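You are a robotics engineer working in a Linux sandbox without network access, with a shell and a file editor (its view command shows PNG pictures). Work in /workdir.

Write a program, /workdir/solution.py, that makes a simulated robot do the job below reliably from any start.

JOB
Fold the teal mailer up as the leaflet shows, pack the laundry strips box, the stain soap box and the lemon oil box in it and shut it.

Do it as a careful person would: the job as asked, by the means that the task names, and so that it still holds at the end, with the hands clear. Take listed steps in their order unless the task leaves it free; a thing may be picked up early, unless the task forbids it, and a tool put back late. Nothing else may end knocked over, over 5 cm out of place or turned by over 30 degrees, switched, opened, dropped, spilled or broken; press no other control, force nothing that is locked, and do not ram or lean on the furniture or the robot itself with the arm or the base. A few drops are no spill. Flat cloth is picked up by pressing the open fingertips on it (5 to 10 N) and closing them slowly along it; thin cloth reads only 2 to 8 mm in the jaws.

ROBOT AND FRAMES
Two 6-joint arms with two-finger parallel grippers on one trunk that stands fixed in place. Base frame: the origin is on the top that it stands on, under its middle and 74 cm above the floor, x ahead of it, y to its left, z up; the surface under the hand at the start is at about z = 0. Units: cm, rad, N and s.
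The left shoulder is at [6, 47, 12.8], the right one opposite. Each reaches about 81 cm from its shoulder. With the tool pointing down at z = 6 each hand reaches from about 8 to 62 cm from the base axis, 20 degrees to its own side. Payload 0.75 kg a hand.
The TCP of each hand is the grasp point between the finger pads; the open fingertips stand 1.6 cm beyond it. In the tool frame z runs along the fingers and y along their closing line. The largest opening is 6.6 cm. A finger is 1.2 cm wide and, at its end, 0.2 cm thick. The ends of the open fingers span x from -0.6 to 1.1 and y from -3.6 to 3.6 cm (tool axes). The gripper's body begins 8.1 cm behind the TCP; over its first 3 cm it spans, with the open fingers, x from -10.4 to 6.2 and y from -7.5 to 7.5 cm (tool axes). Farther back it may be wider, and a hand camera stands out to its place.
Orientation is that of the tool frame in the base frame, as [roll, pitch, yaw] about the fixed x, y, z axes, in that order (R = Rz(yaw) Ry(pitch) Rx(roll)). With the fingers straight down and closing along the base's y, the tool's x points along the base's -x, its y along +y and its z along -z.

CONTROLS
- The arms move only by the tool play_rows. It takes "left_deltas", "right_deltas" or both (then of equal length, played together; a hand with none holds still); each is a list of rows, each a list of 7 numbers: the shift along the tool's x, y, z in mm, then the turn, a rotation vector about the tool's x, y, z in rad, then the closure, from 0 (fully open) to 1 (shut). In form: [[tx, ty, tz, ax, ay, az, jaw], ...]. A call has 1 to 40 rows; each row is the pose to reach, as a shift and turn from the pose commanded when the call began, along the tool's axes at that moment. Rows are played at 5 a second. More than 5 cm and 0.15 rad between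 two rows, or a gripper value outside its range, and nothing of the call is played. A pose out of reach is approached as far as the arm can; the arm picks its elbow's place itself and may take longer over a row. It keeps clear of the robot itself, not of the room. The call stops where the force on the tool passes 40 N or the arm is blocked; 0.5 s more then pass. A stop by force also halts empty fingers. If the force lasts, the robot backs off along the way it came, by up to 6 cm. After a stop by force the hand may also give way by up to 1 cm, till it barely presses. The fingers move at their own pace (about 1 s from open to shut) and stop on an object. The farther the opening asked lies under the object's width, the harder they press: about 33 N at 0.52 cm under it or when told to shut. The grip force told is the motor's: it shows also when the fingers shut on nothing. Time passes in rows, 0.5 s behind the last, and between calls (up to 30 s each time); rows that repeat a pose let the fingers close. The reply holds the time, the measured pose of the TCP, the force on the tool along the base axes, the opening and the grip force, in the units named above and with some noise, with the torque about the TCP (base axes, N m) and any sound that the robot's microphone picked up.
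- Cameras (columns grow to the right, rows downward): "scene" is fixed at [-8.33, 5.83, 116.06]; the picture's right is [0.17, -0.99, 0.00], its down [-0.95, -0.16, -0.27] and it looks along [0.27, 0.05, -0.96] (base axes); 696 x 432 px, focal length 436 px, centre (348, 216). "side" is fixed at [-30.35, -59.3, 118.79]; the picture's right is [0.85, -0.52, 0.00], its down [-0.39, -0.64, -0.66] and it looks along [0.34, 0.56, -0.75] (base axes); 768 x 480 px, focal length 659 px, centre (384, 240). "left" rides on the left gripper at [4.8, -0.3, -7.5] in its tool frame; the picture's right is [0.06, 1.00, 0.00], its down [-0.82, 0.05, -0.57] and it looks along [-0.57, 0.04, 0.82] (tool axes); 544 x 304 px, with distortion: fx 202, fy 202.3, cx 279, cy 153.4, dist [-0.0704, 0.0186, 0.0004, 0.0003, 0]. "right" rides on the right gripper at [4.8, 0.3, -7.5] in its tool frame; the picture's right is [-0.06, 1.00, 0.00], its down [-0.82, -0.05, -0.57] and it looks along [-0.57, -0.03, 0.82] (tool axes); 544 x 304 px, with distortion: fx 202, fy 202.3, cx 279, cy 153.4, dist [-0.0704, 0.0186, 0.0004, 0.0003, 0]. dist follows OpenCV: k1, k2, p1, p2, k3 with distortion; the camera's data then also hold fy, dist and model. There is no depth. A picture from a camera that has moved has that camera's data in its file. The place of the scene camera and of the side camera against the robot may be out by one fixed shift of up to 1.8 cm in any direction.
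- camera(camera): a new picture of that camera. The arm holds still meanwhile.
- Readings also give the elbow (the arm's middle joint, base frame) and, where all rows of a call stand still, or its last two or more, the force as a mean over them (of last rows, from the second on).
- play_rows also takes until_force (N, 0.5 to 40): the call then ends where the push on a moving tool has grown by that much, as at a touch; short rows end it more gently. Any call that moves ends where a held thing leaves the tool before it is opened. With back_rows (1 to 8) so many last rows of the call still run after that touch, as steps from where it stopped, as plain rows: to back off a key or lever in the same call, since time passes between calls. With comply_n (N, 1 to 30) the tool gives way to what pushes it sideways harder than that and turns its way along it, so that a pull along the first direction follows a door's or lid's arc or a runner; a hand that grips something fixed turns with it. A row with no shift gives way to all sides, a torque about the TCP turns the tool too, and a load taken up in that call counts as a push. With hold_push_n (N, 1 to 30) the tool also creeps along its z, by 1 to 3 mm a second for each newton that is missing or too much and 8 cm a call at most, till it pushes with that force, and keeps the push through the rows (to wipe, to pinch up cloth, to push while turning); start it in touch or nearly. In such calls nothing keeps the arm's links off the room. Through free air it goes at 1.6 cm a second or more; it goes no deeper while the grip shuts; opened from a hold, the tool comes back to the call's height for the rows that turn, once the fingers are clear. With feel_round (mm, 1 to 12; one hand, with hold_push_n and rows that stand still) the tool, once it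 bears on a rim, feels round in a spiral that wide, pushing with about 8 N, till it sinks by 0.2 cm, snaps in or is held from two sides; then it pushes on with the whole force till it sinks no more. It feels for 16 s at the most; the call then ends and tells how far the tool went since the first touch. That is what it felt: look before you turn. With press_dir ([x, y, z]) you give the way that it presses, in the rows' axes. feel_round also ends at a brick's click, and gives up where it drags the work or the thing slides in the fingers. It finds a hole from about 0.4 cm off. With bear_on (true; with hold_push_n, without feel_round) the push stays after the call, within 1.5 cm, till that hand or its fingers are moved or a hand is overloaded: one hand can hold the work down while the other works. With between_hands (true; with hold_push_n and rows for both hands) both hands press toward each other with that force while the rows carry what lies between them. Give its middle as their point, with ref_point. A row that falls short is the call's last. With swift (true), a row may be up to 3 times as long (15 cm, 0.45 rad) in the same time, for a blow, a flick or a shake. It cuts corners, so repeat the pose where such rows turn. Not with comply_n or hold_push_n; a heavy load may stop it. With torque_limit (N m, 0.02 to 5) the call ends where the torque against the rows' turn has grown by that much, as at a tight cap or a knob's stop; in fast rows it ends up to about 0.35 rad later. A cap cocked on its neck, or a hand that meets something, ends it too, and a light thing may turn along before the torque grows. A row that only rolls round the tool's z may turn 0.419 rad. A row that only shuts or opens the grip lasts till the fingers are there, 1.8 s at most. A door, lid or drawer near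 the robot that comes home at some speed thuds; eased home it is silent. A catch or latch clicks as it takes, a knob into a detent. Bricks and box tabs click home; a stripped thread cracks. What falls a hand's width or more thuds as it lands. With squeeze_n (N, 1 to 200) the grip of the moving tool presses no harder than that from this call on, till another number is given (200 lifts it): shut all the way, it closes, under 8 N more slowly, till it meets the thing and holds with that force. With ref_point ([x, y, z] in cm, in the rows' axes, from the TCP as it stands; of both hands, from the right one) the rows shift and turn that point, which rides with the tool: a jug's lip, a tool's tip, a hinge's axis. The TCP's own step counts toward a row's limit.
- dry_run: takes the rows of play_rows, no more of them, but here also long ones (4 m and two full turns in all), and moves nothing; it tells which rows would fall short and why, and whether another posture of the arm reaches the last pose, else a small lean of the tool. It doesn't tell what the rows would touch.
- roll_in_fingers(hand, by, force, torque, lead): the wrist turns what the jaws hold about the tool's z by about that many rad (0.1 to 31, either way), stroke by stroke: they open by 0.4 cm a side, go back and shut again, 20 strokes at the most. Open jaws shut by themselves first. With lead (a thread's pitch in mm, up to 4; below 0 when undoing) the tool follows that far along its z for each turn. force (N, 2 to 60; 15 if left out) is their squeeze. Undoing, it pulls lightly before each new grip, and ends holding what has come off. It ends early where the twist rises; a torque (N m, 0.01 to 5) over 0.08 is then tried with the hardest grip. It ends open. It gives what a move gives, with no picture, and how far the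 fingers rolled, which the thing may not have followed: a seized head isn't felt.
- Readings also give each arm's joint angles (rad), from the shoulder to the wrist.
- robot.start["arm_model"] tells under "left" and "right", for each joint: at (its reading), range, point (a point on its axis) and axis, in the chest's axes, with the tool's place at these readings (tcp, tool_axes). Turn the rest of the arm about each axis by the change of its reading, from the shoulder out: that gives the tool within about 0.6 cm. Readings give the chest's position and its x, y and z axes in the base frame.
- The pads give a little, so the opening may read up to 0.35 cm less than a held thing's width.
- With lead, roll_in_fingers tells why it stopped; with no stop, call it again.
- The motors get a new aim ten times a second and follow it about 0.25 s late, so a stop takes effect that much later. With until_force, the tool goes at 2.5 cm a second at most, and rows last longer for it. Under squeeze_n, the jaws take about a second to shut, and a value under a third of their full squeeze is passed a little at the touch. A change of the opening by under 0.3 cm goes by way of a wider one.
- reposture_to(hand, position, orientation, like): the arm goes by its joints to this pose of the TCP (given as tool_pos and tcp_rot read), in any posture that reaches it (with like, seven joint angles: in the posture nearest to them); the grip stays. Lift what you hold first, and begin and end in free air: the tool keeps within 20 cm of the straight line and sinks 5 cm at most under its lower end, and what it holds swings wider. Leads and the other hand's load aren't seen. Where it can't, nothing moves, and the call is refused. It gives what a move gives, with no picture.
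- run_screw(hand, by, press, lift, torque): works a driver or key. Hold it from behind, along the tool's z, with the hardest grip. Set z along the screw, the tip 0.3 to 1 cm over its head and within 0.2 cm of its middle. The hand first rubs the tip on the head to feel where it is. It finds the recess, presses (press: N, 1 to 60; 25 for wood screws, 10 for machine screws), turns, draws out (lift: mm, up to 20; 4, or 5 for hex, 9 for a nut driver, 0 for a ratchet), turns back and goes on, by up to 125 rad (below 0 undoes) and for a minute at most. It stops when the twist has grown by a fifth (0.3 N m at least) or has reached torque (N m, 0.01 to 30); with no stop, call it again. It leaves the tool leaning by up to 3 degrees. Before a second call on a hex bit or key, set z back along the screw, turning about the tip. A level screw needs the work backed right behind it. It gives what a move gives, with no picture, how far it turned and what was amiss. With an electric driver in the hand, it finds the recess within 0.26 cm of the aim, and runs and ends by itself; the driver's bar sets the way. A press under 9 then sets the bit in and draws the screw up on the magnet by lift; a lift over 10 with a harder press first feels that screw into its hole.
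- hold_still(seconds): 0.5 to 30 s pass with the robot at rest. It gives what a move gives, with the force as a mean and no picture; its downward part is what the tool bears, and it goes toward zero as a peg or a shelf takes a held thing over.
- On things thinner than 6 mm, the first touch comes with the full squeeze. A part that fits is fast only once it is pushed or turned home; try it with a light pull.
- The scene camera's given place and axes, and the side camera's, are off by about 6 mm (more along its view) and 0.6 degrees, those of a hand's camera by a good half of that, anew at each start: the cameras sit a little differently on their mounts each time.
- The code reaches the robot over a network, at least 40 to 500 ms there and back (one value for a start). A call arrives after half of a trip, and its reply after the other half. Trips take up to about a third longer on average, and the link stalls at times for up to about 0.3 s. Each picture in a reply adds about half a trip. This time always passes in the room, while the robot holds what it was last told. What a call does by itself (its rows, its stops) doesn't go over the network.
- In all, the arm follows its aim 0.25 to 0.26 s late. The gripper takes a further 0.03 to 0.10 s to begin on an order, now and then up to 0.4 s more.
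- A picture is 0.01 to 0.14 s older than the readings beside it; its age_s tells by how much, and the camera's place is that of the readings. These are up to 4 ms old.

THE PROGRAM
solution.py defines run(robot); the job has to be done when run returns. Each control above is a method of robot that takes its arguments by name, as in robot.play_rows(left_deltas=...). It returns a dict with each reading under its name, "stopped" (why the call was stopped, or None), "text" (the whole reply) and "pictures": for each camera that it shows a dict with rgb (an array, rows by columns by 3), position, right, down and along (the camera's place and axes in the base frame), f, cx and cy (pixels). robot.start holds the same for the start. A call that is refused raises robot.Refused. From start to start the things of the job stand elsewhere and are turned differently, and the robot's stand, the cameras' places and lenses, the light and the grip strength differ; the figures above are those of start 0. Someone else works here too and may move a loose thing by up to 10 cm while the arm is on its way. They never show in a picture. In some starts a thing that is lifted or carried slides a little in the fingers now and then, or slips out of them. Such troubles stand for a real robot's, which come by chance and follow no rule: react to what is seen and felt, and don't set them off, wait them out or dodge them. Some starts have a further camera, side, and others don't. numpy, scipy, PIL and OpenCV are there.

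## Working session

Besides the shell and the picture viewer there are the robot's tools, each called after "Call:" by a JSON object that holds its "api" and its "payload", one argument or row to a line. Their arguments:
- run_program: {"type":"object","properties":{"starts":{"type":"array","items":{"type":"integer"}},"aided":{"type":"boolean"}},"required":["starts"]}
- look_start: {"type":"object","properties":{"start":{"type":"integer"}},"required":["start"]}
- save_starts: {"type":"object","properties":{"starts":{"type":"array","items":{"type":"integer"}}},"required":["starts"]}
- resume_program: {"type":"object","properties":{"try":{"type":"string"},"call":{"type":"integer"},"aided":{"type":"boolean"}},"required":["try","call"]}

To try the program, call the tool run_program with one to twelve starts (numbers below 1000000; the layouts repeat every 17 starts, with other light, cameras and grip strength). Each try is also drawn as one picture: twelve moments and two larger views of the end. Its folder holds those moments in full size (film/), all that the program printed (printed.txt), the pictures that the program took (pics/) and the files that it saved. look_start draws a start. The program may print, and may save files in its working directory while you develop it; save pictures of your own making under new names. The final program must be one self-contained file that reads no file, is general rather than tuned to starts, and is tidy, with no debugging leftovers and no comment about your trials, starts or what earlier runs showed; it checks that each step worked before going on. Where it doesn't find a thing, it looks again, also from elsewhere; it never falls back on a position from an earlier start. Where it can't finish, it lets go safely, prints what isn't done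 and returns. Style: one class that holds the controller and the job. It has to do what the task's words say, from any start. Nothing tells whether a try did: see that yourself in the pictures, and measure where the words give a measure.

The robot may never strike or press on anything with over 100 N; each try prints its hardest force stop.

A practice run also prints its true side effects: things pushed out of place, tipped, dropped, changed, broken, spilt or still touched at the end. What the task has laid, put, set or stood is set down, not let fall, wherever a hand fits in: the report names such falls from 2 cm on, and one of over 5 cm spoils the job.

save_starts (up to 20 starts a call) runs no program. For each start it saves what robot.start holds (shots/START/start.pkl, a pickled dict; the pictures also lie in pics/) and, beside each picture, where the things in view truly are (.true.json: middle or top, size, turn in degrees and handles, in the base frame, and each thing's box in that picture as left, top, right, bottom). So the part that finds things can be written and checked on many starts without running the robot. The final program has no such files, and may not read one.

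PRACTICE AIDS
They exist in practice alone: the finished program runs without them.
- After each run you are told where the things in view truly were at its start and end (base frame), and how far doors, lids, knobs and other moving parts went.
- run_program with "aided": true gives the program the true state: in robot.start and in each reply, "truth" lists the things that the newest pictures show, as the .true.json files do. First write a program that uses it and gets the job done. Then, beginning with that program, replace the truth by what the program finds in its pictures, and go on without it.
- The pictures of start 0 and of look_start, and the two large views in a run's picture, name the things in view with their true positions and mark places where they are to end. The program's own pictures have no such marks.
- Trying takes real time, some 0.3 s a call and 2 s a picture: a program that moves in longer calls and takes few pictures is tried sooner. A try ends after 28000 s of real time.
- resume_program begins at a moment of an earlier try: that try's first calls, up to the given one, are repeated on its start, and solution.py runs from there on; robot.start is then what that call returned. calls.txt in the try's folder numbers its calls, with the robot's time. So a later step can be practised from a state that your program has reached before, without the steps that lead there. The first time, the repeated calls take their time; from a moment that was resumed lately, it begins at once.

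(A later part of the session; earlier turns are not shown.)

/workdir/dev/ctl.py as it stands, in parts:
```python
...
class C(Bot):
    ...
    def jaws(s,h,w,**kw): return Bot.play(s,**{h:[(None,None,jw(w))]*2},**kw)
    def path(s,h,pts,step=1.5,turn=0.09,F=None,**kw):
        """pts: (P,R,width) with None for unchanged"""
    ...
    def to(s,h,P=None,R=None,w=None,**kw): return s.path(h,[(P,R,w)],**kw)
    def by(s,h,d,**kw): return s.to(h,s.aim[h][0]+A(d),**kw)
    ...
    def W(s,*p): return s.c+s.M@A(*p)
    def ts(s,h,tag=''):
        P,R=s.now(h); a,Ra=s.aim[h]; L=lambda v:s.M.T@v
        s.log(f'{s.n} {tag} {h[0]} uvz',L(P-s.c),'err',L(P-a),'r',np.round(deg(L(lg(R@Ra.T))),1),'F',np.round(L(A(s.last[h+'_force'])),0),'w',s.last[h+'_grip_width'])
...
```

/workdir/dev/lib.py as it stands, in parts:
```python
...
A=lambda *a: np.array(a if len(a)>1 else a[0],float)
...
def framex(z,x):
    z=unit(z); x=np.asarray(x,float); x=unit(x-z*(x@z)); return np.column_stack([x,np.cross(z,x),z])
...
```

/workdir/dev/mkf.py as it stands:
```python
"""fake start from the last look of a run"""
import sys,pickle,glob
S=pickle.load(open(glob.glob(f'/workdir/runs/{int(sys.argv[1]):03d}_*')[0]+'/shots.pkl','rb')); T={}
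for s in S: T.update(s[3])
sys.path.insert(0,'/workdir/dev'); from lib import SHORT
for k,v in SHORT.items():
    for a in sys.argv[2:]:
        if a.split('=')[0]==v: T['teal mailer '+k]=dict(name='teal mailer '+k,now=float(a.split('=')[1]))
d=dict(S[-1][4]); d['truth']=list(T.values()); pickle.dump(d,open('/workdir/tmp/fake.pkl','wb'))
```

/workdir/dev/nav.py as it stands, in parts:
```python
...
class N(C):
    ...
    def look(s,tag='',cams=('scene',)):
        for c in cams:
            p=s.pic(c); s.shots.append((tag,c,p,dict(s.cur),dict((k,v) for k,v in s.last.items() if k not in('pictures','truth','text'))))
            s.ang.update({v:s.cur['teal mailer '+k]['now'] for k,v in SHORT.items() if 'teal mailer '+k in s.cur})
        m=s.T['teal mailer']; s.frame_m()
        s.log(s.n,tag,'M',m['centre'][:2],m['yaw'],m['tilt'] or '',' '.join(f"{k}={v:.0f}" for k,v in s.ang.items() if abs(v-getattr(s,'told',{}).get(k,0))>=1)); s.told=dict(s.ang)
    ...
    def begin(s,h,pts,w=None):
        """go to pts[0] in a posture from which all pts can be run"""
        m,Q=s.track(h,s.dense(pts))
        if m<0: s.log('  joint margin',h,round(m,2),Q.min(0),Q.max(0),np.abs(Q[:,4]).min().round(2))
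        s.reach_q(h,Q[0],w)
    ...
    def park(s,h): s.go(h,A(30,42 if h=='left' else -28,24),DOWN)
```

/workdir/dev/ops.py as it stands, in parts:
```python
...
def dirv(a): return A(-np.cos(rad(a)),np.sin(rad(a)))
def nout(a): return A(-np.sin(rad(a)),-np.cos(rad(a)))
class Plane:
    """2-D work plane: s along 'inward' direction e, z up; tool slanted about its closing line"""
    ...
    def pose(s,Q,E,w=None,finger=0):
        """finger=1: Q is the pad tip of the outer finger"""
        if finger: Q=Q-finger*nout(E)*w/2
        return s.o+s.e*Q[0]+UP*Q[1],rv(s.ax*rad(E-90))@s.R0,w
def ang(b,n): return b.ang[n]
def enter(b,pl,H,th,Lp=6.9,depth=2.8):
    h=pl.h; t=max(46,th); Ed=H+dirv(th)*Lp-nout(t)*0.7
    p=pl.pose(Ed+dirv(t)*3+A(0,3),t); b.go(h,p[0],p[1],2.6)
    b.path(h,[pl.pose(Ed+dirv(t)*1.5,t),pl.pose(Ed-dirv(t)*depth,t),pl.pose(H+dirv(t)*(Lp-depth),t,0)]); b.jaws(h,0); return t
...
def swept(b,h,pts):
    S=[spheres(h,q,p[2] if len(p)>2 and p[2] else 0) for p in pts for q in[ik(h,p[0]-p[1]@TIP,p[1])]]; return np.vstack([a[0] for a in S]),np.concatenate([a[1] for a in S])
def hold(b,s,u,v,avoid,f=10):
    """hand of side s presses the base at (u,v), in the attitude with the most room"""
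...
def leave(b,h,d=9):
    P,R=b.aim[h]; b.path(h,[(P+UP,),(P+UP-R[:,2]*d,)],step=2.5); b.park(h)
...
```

Call:
{"api": "resume_program", "payload": {
  "try": "027_start2",
  "call": 128,
  "aided": true
}}

```text
start 2: the program ran to its end; ended at 242 s after 49 calls; force stops 3, the hardest at 47 N; side effects: none; picture: runs/028_start2/film.png
truly, at the start (base frame, cm): teal mailer middle [10.8, 20.3, 0.2], turned -111.0 degrees; laundry strips box middle [27.7, -22.1, 1.7], turned -76.0 degrees; teal mailer inside top [11.2, 20.2, 0.3], turned -111.0 degrees; stain soap box middle [18.9, -24.3, 1.8], turned -76.0 degrees; lemon oil box middle [10.7, -26.4, 1.8], turned -76.0 degrees; teal mailer tuck flap middle [38.0, 9.8, 0.2], turned to -0.0 degrees (shut 90.0, open 0.0); teal mailer lid middle [29.2, 13.2, 0.2], turned to -0.0 degrees (shut 90.0, open 0.0); teal mailer right lid wing middle [25.0, 2.1, 0.2], turned to 0.0 degrees (shut 90.0, open 0.0); teal mailer left lid wing middle [33.6, 24.2, 0.2], turned to 0.0 degrees (shut 90.0, open 0.0); teal mailer back wall middle [20.1, 16.7, 0.2], turned to -0.0 degrees (shut 90.0, open 0.0); small black board middle [19.2, -24.3, 0.5], turned -76.0 degrees; teal mailer right back ear middle [15.3, 4.8, 0.2], turned to 0.0 degrees (shut 90.0, open 0.0); teal mailer left back ear middle [24.6, 28.8, 0.2], turned to 0.0 degrees (shut 90.0, open 0.0); teal mailer right outer wall middle [5.8, 7.4, 0.2], turned to 0.0 degrees (shut 90.0, open 0.0); teal mailer left outer wall middle [15.9, 33.3, 0.2], turned to 0.0 degrees (shut 90.0, open 0.0); teal mailer right wall top middle [4.4, 3.8, 0.2], turned to 0.0 degrees (shut 90.0, open 0.0)
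truly, at the end (base frame, cm): teal mailer middle [26.3, 10.3, 0.2], turned -93.0 degrees; laundry strips box middle [27.8, -22.7, 1.7], turned -77.0 degrees; teal mailer inside top [26.7, 10.2, 0.3], turned -93.0 degrees; stain soap box middle [18.9, -24.7, 1.8], turned -77.0 degrees; lemon oil box middle [10.7, -26.6, 1.8], turned -77.0 degrees; teal mailer left inner wall middle [27.0, 24.3, 10.3], turned to 34.5 degrees (shut 90.0, open 0.0); teal mailer left wall top middle [27.1, 24.5, 6.5], turned to 1.4 degrees (shut 90.0, open 0.0); teal mailer left lid wing middle [41.3, 21.3, 10.9], turned to 0.3 degrees (shut 90.0, open 0.0); small black board middle [19.2, -24.7, 0.5], turned -77.0 degrees; teal mailer left outer wall middle [26.9, 22.4, 3.2], turned to 58.5 degrees (shut 90.0, open 0.0); teal mailer left back ear middle [33.0, 20.3, 4.6], turned to 82.4 degrees (shut 90.0, open 0.0); orange t-shirt middle [33.6, 62.3, 3.1]; teal mailer left front ear middle [20.8, 21.2, 4.6], turned to 78.0 degrees (shut 90.0, open 0.0); teal mailer right inner wall middle [25.1, -11.3, 0.2], turned to 0.0 degrees (shut 90.0, open 0.0); teal mailer right lid wing middle [40.0, -2.4, 10.9], turned to 0.6 degrees (shut 90.0, open 0.0); teal mailer right wall top middle [25.3, -7.5, 0.2], turned to 0.0 degrees (shut 90.0, open 0.0)
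truly, parts that move: teal mailer tuck flap turns from 90 (shut) to 0 (open) degrees: -0 at the start, -0 to -0 on the way, 0 at the end; teal mailer lid turns from 90 (shut) to 0 (open) degrees: -0 at the start, -0.4 to 0.1 on the way, -0.4 at the end; teal mailer right lid wing turns from 90 (shut) to 0 (open) degrees: 0 at the start, 0 to 0.7 on the way, 0.6 at the end; teal mailer left lid wing turns from 90 (shut) to 0 (open) degrees: 0 at the start, 0 to 0.3 on the way, 0.3 at the end; teal mailer back wall turns from 90 (shut) to 0 (open) degrees: -0 at the start, -0 to 57.1 on the way, 53.5 at the end; teal mailer right back ear turns from 90 (shut) to 0 (open) degrees: 0 at the start, 0 to 150.5 on the way, 76.6 at the end; teal mailer left back ear turns from 90 (shut) to 0 (open) degrees: 0 at the start, 0 to 160.8 on the way, 82.4 at the end; teal mailer right outer wall turns from 90 (shut) to 0 (open) degrees: 0 at the start, 0 to 0.5 on the way, 0 at the end
```

```bash
cd /workdir; python dev/view.py -k side -n 3 -w 440 -s 45; tail -1 runs/028_start2/calls.txt
```

```text
/workdir/runs/028_start2
1 start M [26.6, 10.9] -91.0  F=73 B=54 eRB=77 eRF=73 eLB=82 eLF=78
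5 down l uvz [-21.95  -0.31   0.35] err [-0.15 -0.31  0.05] r [-0.5  0.3 -0.1] F [-5. -7. 31.] w 6.53
grip 16.4
7 top 6.5 l uvz [-19.97   0.33   3.64] err [-0.05  0.33  0.72] r [ 1.6 -0.6  1.4] F [-7. -5. 30.] w 5.39
  STOPPED 8 play_rows stopped in row 4 (left hand): the held thing left the tool; the commanded pose is now the measured one
11 rel M [26.2, 10.2] -93.0  F=68 Li=20 Lt=-1
13 lifted M [26.2, 10.2] -93.0  
  hold 1.4 (24, -30, 100)
16 hold r uvz [ 4.3  -0.06  0.28] err [ 0.3  -0.06 -0.27] r [-0.8 -0.6  0.1] F [ 2.  1. 16.] w 0.0
20  l uvz [-17.63   0.1    9.5 ] err [-0.2   0.1   0.03] r [0.3 0.  0.3] F [-1. -1. -2.] w 1.08
22 sw M [26.3, 10.3] -93.0  Li=52 Lt=12 Lo=29
23  l uvz [-10.13   0.11   9.53] err [0.03 0.21 0.08] r [ 0.4 -0.2  0.2] F [-3. -2.  1.] w 6.55
25 sw M [26.3, 10.3] -93.0  F=67 eLF=85 Li=60 Lo=79
26  l uvz [-6.39  0.06  9.5 ] err [1.69 0.16 2.55] r [ 1.7 -3.8  0.8] F [ 1. -4. 32.] w 4.73
28 sw M [26.3, 10.3] -93.0  B=55 eLB=104 eLF=106 Li=58 Lo=96
  STOPPED 29 play_rows stopped in row 5 (left hand): the force on the tool passed its limit at 40 N (the readings are from after the stop); the commanded pose is now the measured one
29  l uvz [-5.58  0.1   9.49] err [0. 0. 0.] r [0. 0. 0.] F [-2. -2.  4.] w 4.65
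31 sw M [26.3, 10.3] -93.0  F=64 B=56 eLB=116 eLF=128 Li=48 Lt=9 Lo=103
  STOPPED 32 play_rows stopped in row 6 (left hand): the force on the tool passed its limit at 46 N (the readings are from after the stop); the commanded pose is now the measured one
32  l uvz [-5.41  0.16  9.09] err [0. 0. 0.] r [0. 0. 0.] F [-0.  1.  4.] w 3.98
34 sw M [26.3, 10.3] -93.0  F=61 eLB=121 eLF=126 Li=54 Lt=11 Lo=104
  STOPPED 35 play_rows stopped in row 7 (left hand): the force on the tool passed its limit at 47 N (the readings are from after the stop); the commanded pose is now the measured one
35  l uvz [-5.8   0.26  8.31] err [0. 0. 0.] r [0. 0. 0.] F [1. 1. 4.] w 1.68
37 sw M [26.3, 10.3] -93.0  F=58 eLB=123 eLF=125 Li=60 Lt=13
0.0
40 shut M [26.3, 10.3] -93.0  F=57 B=56 eLB=130 eLF=131 Li=56 Lt=11 Lo=107
44 open M [26.3, 10.3] -93.0  F=55 B=53 eLB=82 eLF=78 Li=34 Lt=1
49 end M [26.3, 10.3] -93.0  Lo=58

177 242.3 s camera
```

View /workdir/tmp/v.png

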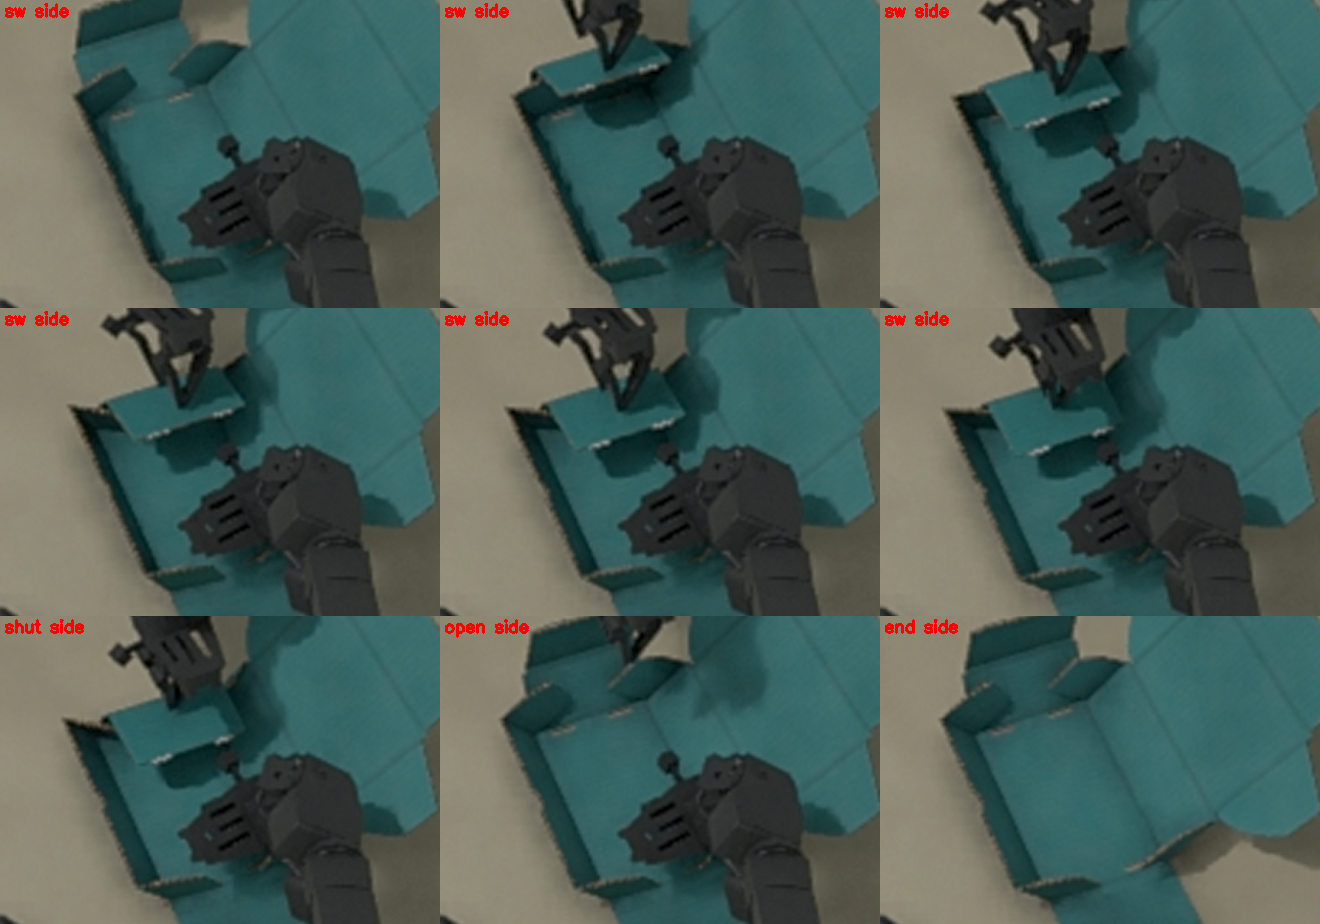

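```bash
cd /workdir; cat >> dev/ops.py <<'E'
def holdat(b,h,P,R,f=10):
    b.begin(h,[(P+UP*3-R[:,2]*6,R),(P,R)],0); b.path(h,[(P+1*UP,)],step=2.5); b.to(h,P,F=A(0,0,-f),step=0.4); b.ts(h,'hold')
def backwall(b,tops=(140,152,162,170,176)):
    h='left'; P=b.W(14.5,-2.5,0.55); holdat(b,'right',P,b.M@framex((-0.74,0.1,-0.67),(0,0,-1)))
    pl=Plane(b,h,(2,6.4),(0,-1),slant=15); H=A(0,.15); B0=b.ang['B']; pts=[]
    def at(a):
        r=np.interp(a,[100,150],[22.5,8]); Q=H+dirv(a)*r+nout(a)*0.15 if a>90 else H+dirv(a)*26+A(-0.15,-3.5)
        return pl.pose(Q,np.interp(a,[100,140],[90,82]),np.interp(a,[120,140],[6.6,2]),1)
    P,R,_=at(B0-7); pre=[(P+UP*6,R,6.6),(P,R,6.6)]; seq=lambda a,c:[at(x) for x in np.linspace(a,c,int(abs(a-c)/4)+2)[1:]]
    b.begin(h,pre+seq(B0,176),6.6); b.path(h,pre[1:]); a=B0-7
    for c in(100,)+tops: b.path(h,seq(a,c),step=2); a=c; b.ts(h); b.look(str(c),('side','scene'))
    b.path(h,seq(a,85),step=2); b.by(h,(0,0,6)); b.park(h); leave(b,'right'); b.look('end',('side','scene',))
def frontwall(b,tops=(140,155,165,174)):
    h='left'; pl=Plane(b,h,(0,-6.4),(0,1),slant=20); H=A(0,.15); r=4.1
    pin=lambda a:pl.pose(H+dirv(a)*r,a)
    prs=lambda a:pl.pose(H+dirv(a)*r+nout(a)*0.15,np.interp(a,[90,130],[90,78]),np.interp(a,[90,125],[0.5,3.8]),1)
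    seq=lambda f,a,c:[f(x) for x in np.linspace(a,c,int(abs(a-c)/4)+2)[1:]]
    hold(b,1,7,2.5,swept(b,h,seq(prs,90,175)[::3]))
    t=enter(b,pl,H,b.ang['F']); b.path(h,seq(pin,t,90)); b.path(h,[prs(90)]*2); a=90
    for c in tops: b.path(h,seq(prs,a,c)); a=c; b.ts(h); b.look(str(c),('side',h))
    b.path(h,seq(prs,a,110)+[pl.pose(H+dirv(90)*r,90,4),pl.pose(H+dirv(90)*10,90,4)]); b.park(h); leave(b,'right'); b.look('end',('side','scene'))
E
cat > dev/exp.py <<'E'
from ops import *
def go(b):
    L='left'; b.look('start',('side','scene'))
    pl=Plane(b,L,(2,-6.4),(0,1),slant=22); H=A(0,.15); b.path(L,[pl.pose(H+dirv(46)*4.1,46)]); b.jaws(L,2.6); b.path(L,[pl.pose(H+dirv(25)*7.5+A(0,1),46),pl.pose(H+dirv(25)*9+A(0,5),46)])
    b.park(L); b.look('free',('scene',L))
    backwall(b); frontwall(b)
E
python dev/mkf.py 24 F=22 B=58; time python dev/fake.py
```

```text
  joint margin right -0.04 [ 1.42  0.02  2.19 -2.47  0.18  1.81] [ 1.46  0.33  2.31 -1.64  0.26  2.63] 0.18
  hold 1.6 (32, 0, 120)
 calls 66
9 right q [ 1.44  0.02  2.32 -1.61  0.19  1.8 ]; 10 right q [ 1.41  0.2   2.23 -2.19  0.23  2.38]; 11 right table -0.1; 14 left Tk (-1.4, 2); 36 right q [ 1.46 -0.06  2.39 -1.66  0.21  1.87]; 42 right table -0.4; 45 left F (-0.9, 2)
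real	0m1.674s
user	0m1.661s
sys	0m0.131s
```

```bash
cd /workdir; ls; ls dev runs; cat solution.py; wc -l dev/*.py
```

```text
dev
pics
runs
shots
solution.py
start0
tmp
dev:
__pycache__
ctl.py
exp.py
fake.py
lib.py
mkf.py
nav.py
old1.py
ops.py
view.py
vis.py

runs:
002_start0
003_start5
004_start5
005_start2
006_start2
007_start2
008_start2
009_start2
010_start2
011_start2
012_start2
013_start2
014_start2
015_start2
016_start2
017_start2
018_start2
019_start2
020_start2
021_start2
022_start2
023_start2
024_start2
025_start2
026_start2
027_start2
028_start2
import sys, traceback
sys.path.insert(0,'/workdir/dev')
def run(robot):
    import nav, exp
    b=nav.N(robot)
    try: exp.go(b)
    except Exception: b.log(traceback.format_exc())
    b.save()
   70 dev/ctl.py
    6 dev/exp.py
   42 dev/fake.py
  143 dev/lib.py
    9 dev/mkf.py
   70 dev/nav.py
   38 dev/old1.py
  101 dev/ops.py
   24 dev/view.py
   76 dev/vis.py
  579 total
```

```bash
cd /workdir; cat dev/lib.py dev/ctl.py
```

```text
import numpy as np, pickle, os, cv2
from scipy.spatial.transform import Rotation as Rot
np.set_printoptions(precision=2,suppress=True,linewidth=160)
A=lambda *a: np.array(a if len(a)>1 else a[0],float)
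unit=lambda v: np.asarray(v,float)/np.linalg.norm(v)
rad=np.radians; deg=np.degrees
def rv(v): return Rot.from_rotvec(v).as_matrix()
def lg(R): return Rot.from_matrix(R).as_rotvec()
def Rz(a): return rv([0,0,a])
def frame(z,y):
    z=unit(z); y=np.asarray(y,float); y=unit(y-z*(y@z)); return np.column_stack([np.cross(y,z),y,z])
def framex(z,x):
    z=unit(z); x=np.asarray(x,float); x=unit(x-z*(x@z)); return np.column_stack([x,np.cross(z,x),z])
DOWN=frame([0,0,-1],[0,1,0])
SHORT={'right inner wall':'Ri','right wall top':'Rt','right outer wall':'Ro','left inner wall':'Li','left wall top':'Lt','left outer wall':'Lo','front wall':'F','back wall':'B','lid':'Lid','tuck flap':'Tk','right front ear':'eRF','left front ear':'eLF','right back ear':'eRB','left back ear':'eLB','right lid wing':'wR','left lid wing':'wL'}
class Bot:
    def __init__(s,robot):
        s.r=robot; s.last=robot.start; s.T={}; s.n=0; s.out=open('log.txt','w'); s.k=0; s.shots=[]
        s.cmd={}; s.jaw={}
        s.note(robot.start)
        for h in('left','right'):
            if h+'_tool_pos' not in s.last: s.last=s.call('hold_still',seconds=0.5)
            s.cmd[h]=s.pose(h); s.jaw[h]=float(np.clip(1-s.last[h+'_grip_width']/6.6,0,1))
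            if s.jaw[h]<0.03: s.jaw[h]=0
            if s.jaw[h]>0.9: s.jaw[h]=1
    def log(s,*a): print(*a,file=s.out,flush=True)
    def note(s,r):
        for t in r.get('truth') or []: s.T[t['name']]=t
        s.cur={t['name']:t for t in r.get('truth') or []} or getattr(s,'cur',{})
    def call(s,name,**k):
        r=getattr(s.r,name)(**k); s.n+=1; s.note(r)
        if 'left_tool_pos' in r: s.last=r
        if r.get('stopped'): s.log('  STOPPED',s.n,name,r['stopped'])
        for key in r:
            if any(w in key for w in('sound','heard','short','note','out of reach')): s.log('  ',s.n,key,r[key])
        return r
    def pose(s,h): return A(s.last[h+'_tool_pos']),Rot.from_euler('xyz',s.last[h+'_tcp_rot']).as_matrix()
    def tip(s,h,off=(0,0,1.6)):
        p,R=s.pose(h); return p+R@A(off)
    def goto(s,h,p,R,like=None):
        k=dict(like=like) if like is not None else {}
        r=s.call('reposture_to',hand=h,position=[float(x) for x in p],orientation=[float(x) for x in Rot.from_matrix(R).as_euler('xyz')],**k)
        s.cmd[h]=(A(p),R); return r
    def play(s,step=2.0,turn=0.12,**kw):
        """left/right: list of waypoints (p,R,jaw) same count; interpolated together"""
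        W={h:kw.pop(h) for h in('left','right') if kw.get(h) is not None}
        kw.pop('left',None);kw.pop('right',None)
        N=max(len(w) for w in W.values())
        rows={h:[] for h in W}; prev={h:(*s.cmd[h],s.jaw[h]) for h in W}
        for i in range(N):
            nx={}
            for h in W:
                w=W[h][min(i,len(W[h])-1)]
                nx[h]=(prev[h][0] if w[0] is None else A(w[0]),prev[h][1] if w[1] is None else w[1],prev[h][2] if len(w)<3 or w[2] is None else w[2])
            n=max(1,int(np.ceil(max(max(np.linalg.norm(nx[h][0]-prev[h][0])/step,np.linalg.norm(lg(prev[h][1].T@nx[h][1]))/turn) for h in W)-1e-6)))
            for h in W:
                a,b=prev[h],nx[h]; d=lg(a[1].T@b[1])
                for j in range(1,n+1): rows[h].append((a[0]+(b[0]-a[0])*j/n,a[1]@rv(d*j/n),a[2]+(b[2]-a[2])*j/n))
            prev=nx
        M=len(next(iter(rows.values())))
        for i in range(0,M,40):
            k={}
            for h in W:
                p0,R0=s.cmd[h]
                k[h+'_deltas']=[[float(x) for x in(*(R0.T@(p-p0)*10),*lg(R0.T@R),np.clip(j,0,1))] for p,R,j in rows[h][i:i+40]]
            r=s.call('play_rows',**k,**kw)
            for h in W:
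                p,R,j=rows[h][i:i+40][-1]; s.cmd[h]=(p,R); s.jaw[h]=j
            if r.get('stopped'):
                for h in W: s.cmd[h]=s.pose(h)
                break
        return r
    def move(s,h,p=None,R=None,jaw=None,**kw): return s.play(**{h:[(p,R,jaw)]},**kw)
    def grip(s,h,jaw,**kw): return s.play(**{h:[(None,None,jaw)]*2},**kw)
    def st(s,h,tag=''):
        p,R=s.pose(h); c,C=s.cmd[h]
        s.log(f'{s.n} {tag} {h[0]} p',p,'err',p-c,'rerr',deg(lg(R@C.T)),'F',A(s.last[h+'_force']),'w',s.last[h+'_grip_width'])
    def pic(s,c):
        r=s.call('camera',camera=c); return r['pictures'][c]
    def look(s,tag='',cams=('scene',)):
        T={}
        for c in cams:
            p=s.pic(c); T.update(s.cur); s.shots.append((tag,c,p,dict(s.cur),dict((k,v) for k,v in s.last.items() if k not in('pictures','truth','text'))))
        m=T.get('teal mailer')
        s.log(s.n,tag,'M',(m['centre'],m['yaw'],m['tilt']) if m else None,' '.join(f"{v}={T['teal mailer '+k]['now']:.0f}" for k,v in SHORT.items() if 'teal mailer '+k in T and abs(T['teal mailer '+k]['now'])>=1))
    def mail(s):
        m=s.T['teal mailer']; return A(*m['centre'][:2],0),Rz(rad(m['yaw']))
    def save(s):
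        pickle.dump(s.shots,open('shots.pkl','wb'))
        pickle.dump((s.cmd,s.jaw,s.n),open('state.pkl','wb'))
SH={'left':A(6,47,12.8),'right':A(6,-47,12.8)}
L1,L2,L3,E0=30.585,30.0,20.0,0.196
def ik(h,p,R,flip=False):
    """joint angles (6) or None; arm plane angle, shoulder, elbow, roll, pitch, roll"""
    w=A(p)-L3*R[:,2]-SH[h]; psi=np.arctan2(w[1],w[0]); r=np.hypot(w[0],w[1]); d=np.hypot(r,w[2])
    c=(d*d-L1*L1-L2*L2)/(2*L1*L2)
    if abs(c)>1: return None
    e=np.arccos(c); a=np.arctan2(r,w[2])-np.arctan2(L2*np.sin(e),L1+L2*c)
    j1=a-E0; j3=e+E0
    F=Rz(psi)@rv([0,j1+j3,0]); Q=F.T@R
    j4,j5,j6=Rot.from_matrix(Q).as_euler('ZYZ')
    if flip: j4,j5,j6=j4+np.pi,-j5,j6+np.pi
    wrap=lambda x:(x+np.pi)%(2*np.pi)-np.pi
    return A(psi,j1,j3,wrap(j4),j5,wrap(j6))
def reach(h,p,R): return np.linalg.norm(A(p)-L3*R[:,2]-SH[h])
def lean(az,tilt):
    """tool z: tilted from straight down toward azimuth az (deg)"""
    return A(np.sin(rad(tilt))*np.cos(rad(az)),np.sin(rad(tilt))*np.sin(rad(az)),-np.cos(rad(tilt)))
def _servo(s,h,p,R=None,n=3,tol=0.12,**kw):
    R=s.cmd[h][1] if R is None else R
    s.move(h,p,R,**kw)
    for i in range(n):
        e=A(p)-s.pose(h)[0]
        if np.linalg.norm(e)<tol: break
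        s.move(h,s.cmd[h][0]+e)
Bot.servo=_servo
def _touch(s,h,f=6,d=4,dirn=(0,0,-1)):
    return s.move(h,s.cmd[h][0]+d*A(dirn),step=0.3,until_force=f)
Bot.touch=_touch
def _press(s,h,f=10,n=6,bear=True):
    R=s.cmd[h][1]
    r=s.play(**{h:[(None,None)]*n},hold_push_n=f,press_dir=[float(x) for x in R.T@A(0,0,-1)],**(dict(bear_on=True) if bear else {}))
    s.cmd[h]=(s.pose(h)[0],R); return r
Bot.press=_press
def proj(p,X):
    d=np.atleast_2d(X)-p['position']; z=d@p['along']; x=d@p['right']/z; y=d@p['down']/z
    if 'dist' in p:
        k1,k2,p1,p2,_=p['dist']; r=x*x+y*y; g=1+k1*r+k2*r*r; x,y=x*g+2*p1*x*y+p2*(r+2*x*x),y*g+p1*(r+2*y*y)+2*p2*x*y
    return np.stack([p['cx']+p['f']*x,p['cy']+p.get('fy',p['f'])*y],-1)
def true_pose(T):
    """mailer pose refined from part centres"""
    m=T['teal mailer']; P=[];Q=[]
    for n,uv in{'teal mailer':(0,0),'teal mailer lid':(0,19.74),'teal mailer tuck flap':(0,29.17),'teal mailer back wall':(0,9.96),'teal mailer right outer wall':(13.88,0),'teal mailer left outer wall':(-13.88,0),'teal mailer right inner wall':(21.61,0),'teal mailer left inner wall':(-21.61,0),'teal mailer right lid wing':(11.87,19.8),'teal mailer left lid wing':(-11.87,19.8),'teal mailer right back ear':(12.87,9.8),'teal mailer left back ear':(-12.87,9.8)}.items():
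        if n in T: P.append(complex(*uv)); Q.append(complex(*T[n]['centre'][:2]))
    P=np.array(P);Q=np.array(Q); a=np.angle(((Q-Q.mean())*np.conj(P-P.mean())).sum()); c=Q.mean()-P.mean()*np.exp(1j*a)
    return A(c.real,c.imag,0),a
def axes_points(h,q):
    """joint axes and points of the canonical arm"""
    F0=Rz(q[0]); s=SH[h]; e=s+L1*(F0@rv([0,q[1]+E0,0]))[:,2]; F=F0@rv([0,q[1]+q[2],0]); w=e+L2*F[:,2]
    G=F@Rz(q[3]); H=G@rv([0,q[4],0]); R=H@Rz(q[5])
    return A([0,0,1],F0[:,1],F0[:,1],F[:,2],G[:,1],H[:,2]),A(s,s,e,w,w,w),w+L3*R[:,2],R
def canon(h,j):
    j=A(j)[[0,1,3,4,5,6]]; return j*(A(-1,1,1,-1,1,-1) if h=='left' else 1)
from lib import *
OFF={'left':rad([1.0,0.4,-1.15,-0.83,3.0,0.33]),'right':rad([1.02,0.36,-0.55,-2.06,-0.79,0.6])}
TIP=A(0,0,1.6); UP=A(0,0,1)
def grav(q,h):
    ax,pt,P,R=axes_points(h,q)
    ms=[(0.8,(pt[1]+pt[2])/2,2),(0.7,(pt[2]+pt[3])/2,3),(0.9,P-R[:,2]*12-R[:,0]*0.8,6)]
    return A([sum(m*9.81*ax[j]@np.cross(c-pt[j],[0,0,-1])/100 for m,c,k in ms if j<k) for j in range(6)])
FA=rad([.14,.11,.13,.2,.29,.17]); FB=rad([0,.15,.14,.57,.48,.72]); FC=rad([0,.10,.11,.2,0,.3])
def ikn(h,p,R,q0,w=(0,0,0,1,1,1)):
    c=[ik(h,p,R,f) for f in(False,True)]
    return None if c[0] is None else min(c,key=lambda q:np.abs(q-q0)@A(w)+(9 if q[4]<-1.8 else 0))
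def jw(w): return float(np.clip(1-w/6.6,0,1))
class C(Bot):
    """poses are (tip between the fingers, R) in the true frame"""
    def __init__(s,robot):
        super().__init__(robot); s.aim={}; s.fs={}; s.q={}
        for h in('left','right'):
            s.aim[h]=s.now(h); s.fs[h]=np.zeros(6); s.q[h]=s.qt(h)
    def qt(s,h): return canon(h,s.last[h+'_joint angles'])+OFF[h]
    def now(s,h):
        p,R=s.pose(h); q0=canon(h,s.last[h+'_joint angles']); q=ikn(h,p,R,q0)
        if q is None or np.abs(q-q0).max()>0.05: q=q0
        _,_,P,R=axes_points(h,q+OFF[h]); return P+R@TIP,R
    def motor(s,h,P,R,F=None):
        q=ikn(h,P-R@TIP,R,s.q[h])
        if q is None: raise ValueError(f'{h} cannot reach {P} {reach(h,P-R@TIP,R):.1f}')
        dq=(q-s.q[h]+np.pi)%(2*np.pi)-np.pi; s.fs[h]=np.clip(s.fs[h]+dq/0.003,-1,1); s.q[h]=q; g=grav(q,h)
        c=q-OFF[h]-FB*g+s.fs[h]*(FA+FC*np.abs(g))
        if F is not None:
            ax,pt,_,_=axes_points(h,q); c=c+np.cross(ax,(P-pt)/100)@F*A(1/300,1/300,1/300,1/100,1/100,1/80)
        _,_,p,Rr=axes_points(h,c); return p,Rr
    def go(s,h,P,R,w=None):
        if w is not None and abs(jw(w)-s.jaw[h])>0.01: s.jaws(h,w)
        q=ikn(h,A(P)-R@TIP,R,np.zeros(6)*A(1,1,1,1,1,1),(0,0,0,1,0,0.5))
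        if q is None: raise ValueError(f'{h} cannot reach {P} {reach(h,A(P)-R@TIP,R):.1f}')
        s.fs[h]=np.clip(s.fs[h]+(q-s.q[h])/0.003,-1,1); s.q[h]=q; j=q*(A(-1,1,1,-1,1,-1) if h=='left' else 1)
        s.aim[h]=(A(P),R); return s.goto(h,*s.motor(h,A(P),R),like=[float(x) for x in(j[0],j[1],0,*j[2:])])
    def jaws(s,h,w,**kw): return Bot.play(s,**{h:[(None,None,jw(w))]*2},**kw)
    def path(s,h,pts,step=1.5,turn=0.09,F=None,**kw):
        """pts: (P,R,width) with None for unchanged"""
        a=(*s.aim[h],s.jaw[h]); rows=[]
        for w in pts:
            b=(a[0] if w[0] is None else A(w[0]),a[1] if len(w)<2 or w[1] is None else w[1],a[2] if len(w)<3 or w[2] is None else jw(w[2]))
            d=lg(a[1].T@b[1]); n=max(1,int(np.ceil(max(np.linalg.norm(b[0]-a[0])/step,np.linalg.norm(d)/turn)-1e-6)))
            for j in range(1,n+1): rows.append((*s.motor(h,a[0]+(b[0]-a[0])*j/n,a[1]@rv(d*j/n),F),a[2]+(b[2]-a[2])*j/n))
            a=b
        s.aim[h]=a[:2]; r=Bot.play(s,step=4.5,turn=0.14,**{h:rows},**kw)
        if r.get('stopped'): s.aim[h]=s.now(h)
        return r
    def to(s,h,P=None,R=None,w=None,**kw): return s.path(h,[(P,R,w)],**kw)
    def by(s,h,d,**kw): return s.to(h,s.aim[h][0]+A(d),**kw)
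    def frame_m(s):
        c,a=true_pose(s.T) if getattr(s,'flat',False) else (A(*s.T['teal mailer']['centre'][:2],0),rad(s.T['teal mailer']['yaw']))
        s.c,s.M=c,Rz(a)
    def W(s,*p): return s.c+s.M@A(*p)
    def ts(s,h,tag=''):
        P,R=s.now(h); a,Ra=s.aim[h]; L=lambda v:s.M.T@v
        s.log(f'{s.n} {tag} {h[0]} uvz',L(P-s.c),'err',L(P-a),'r',np.round(deg(L(lg(R@Ra.T))),1),'F',np.round(L(A(s.last[h+'_force'])),0),'w',s.last[h+'_grip_width'])
    def ori(s,h,P,z,y=None,x=None,prefer=None):
        """tool along z (mailer frame), closing line along +-y, whichever the wrist likes"""
        best=None
        for sg in(1,-1):
            R=s.M@(frame(z,sg*A(y)) if y is not None else framex(z,sg*A(x))); q=ik(h,P-R@TIP,R)
            if q is None: continue
            cost=abs(q[5]) if prefer is None else -R[:,0]@(s.M@A(prefer))
            if best is None or cost<best[0]: best=(cost,R)
        if best is None: raise ValueError(f'{h} cannot reach {P}')
        return best[1]
    def park(s,h):
        s.go(h,A(30,38 if h=='left' else -25,24),DOWN)
```

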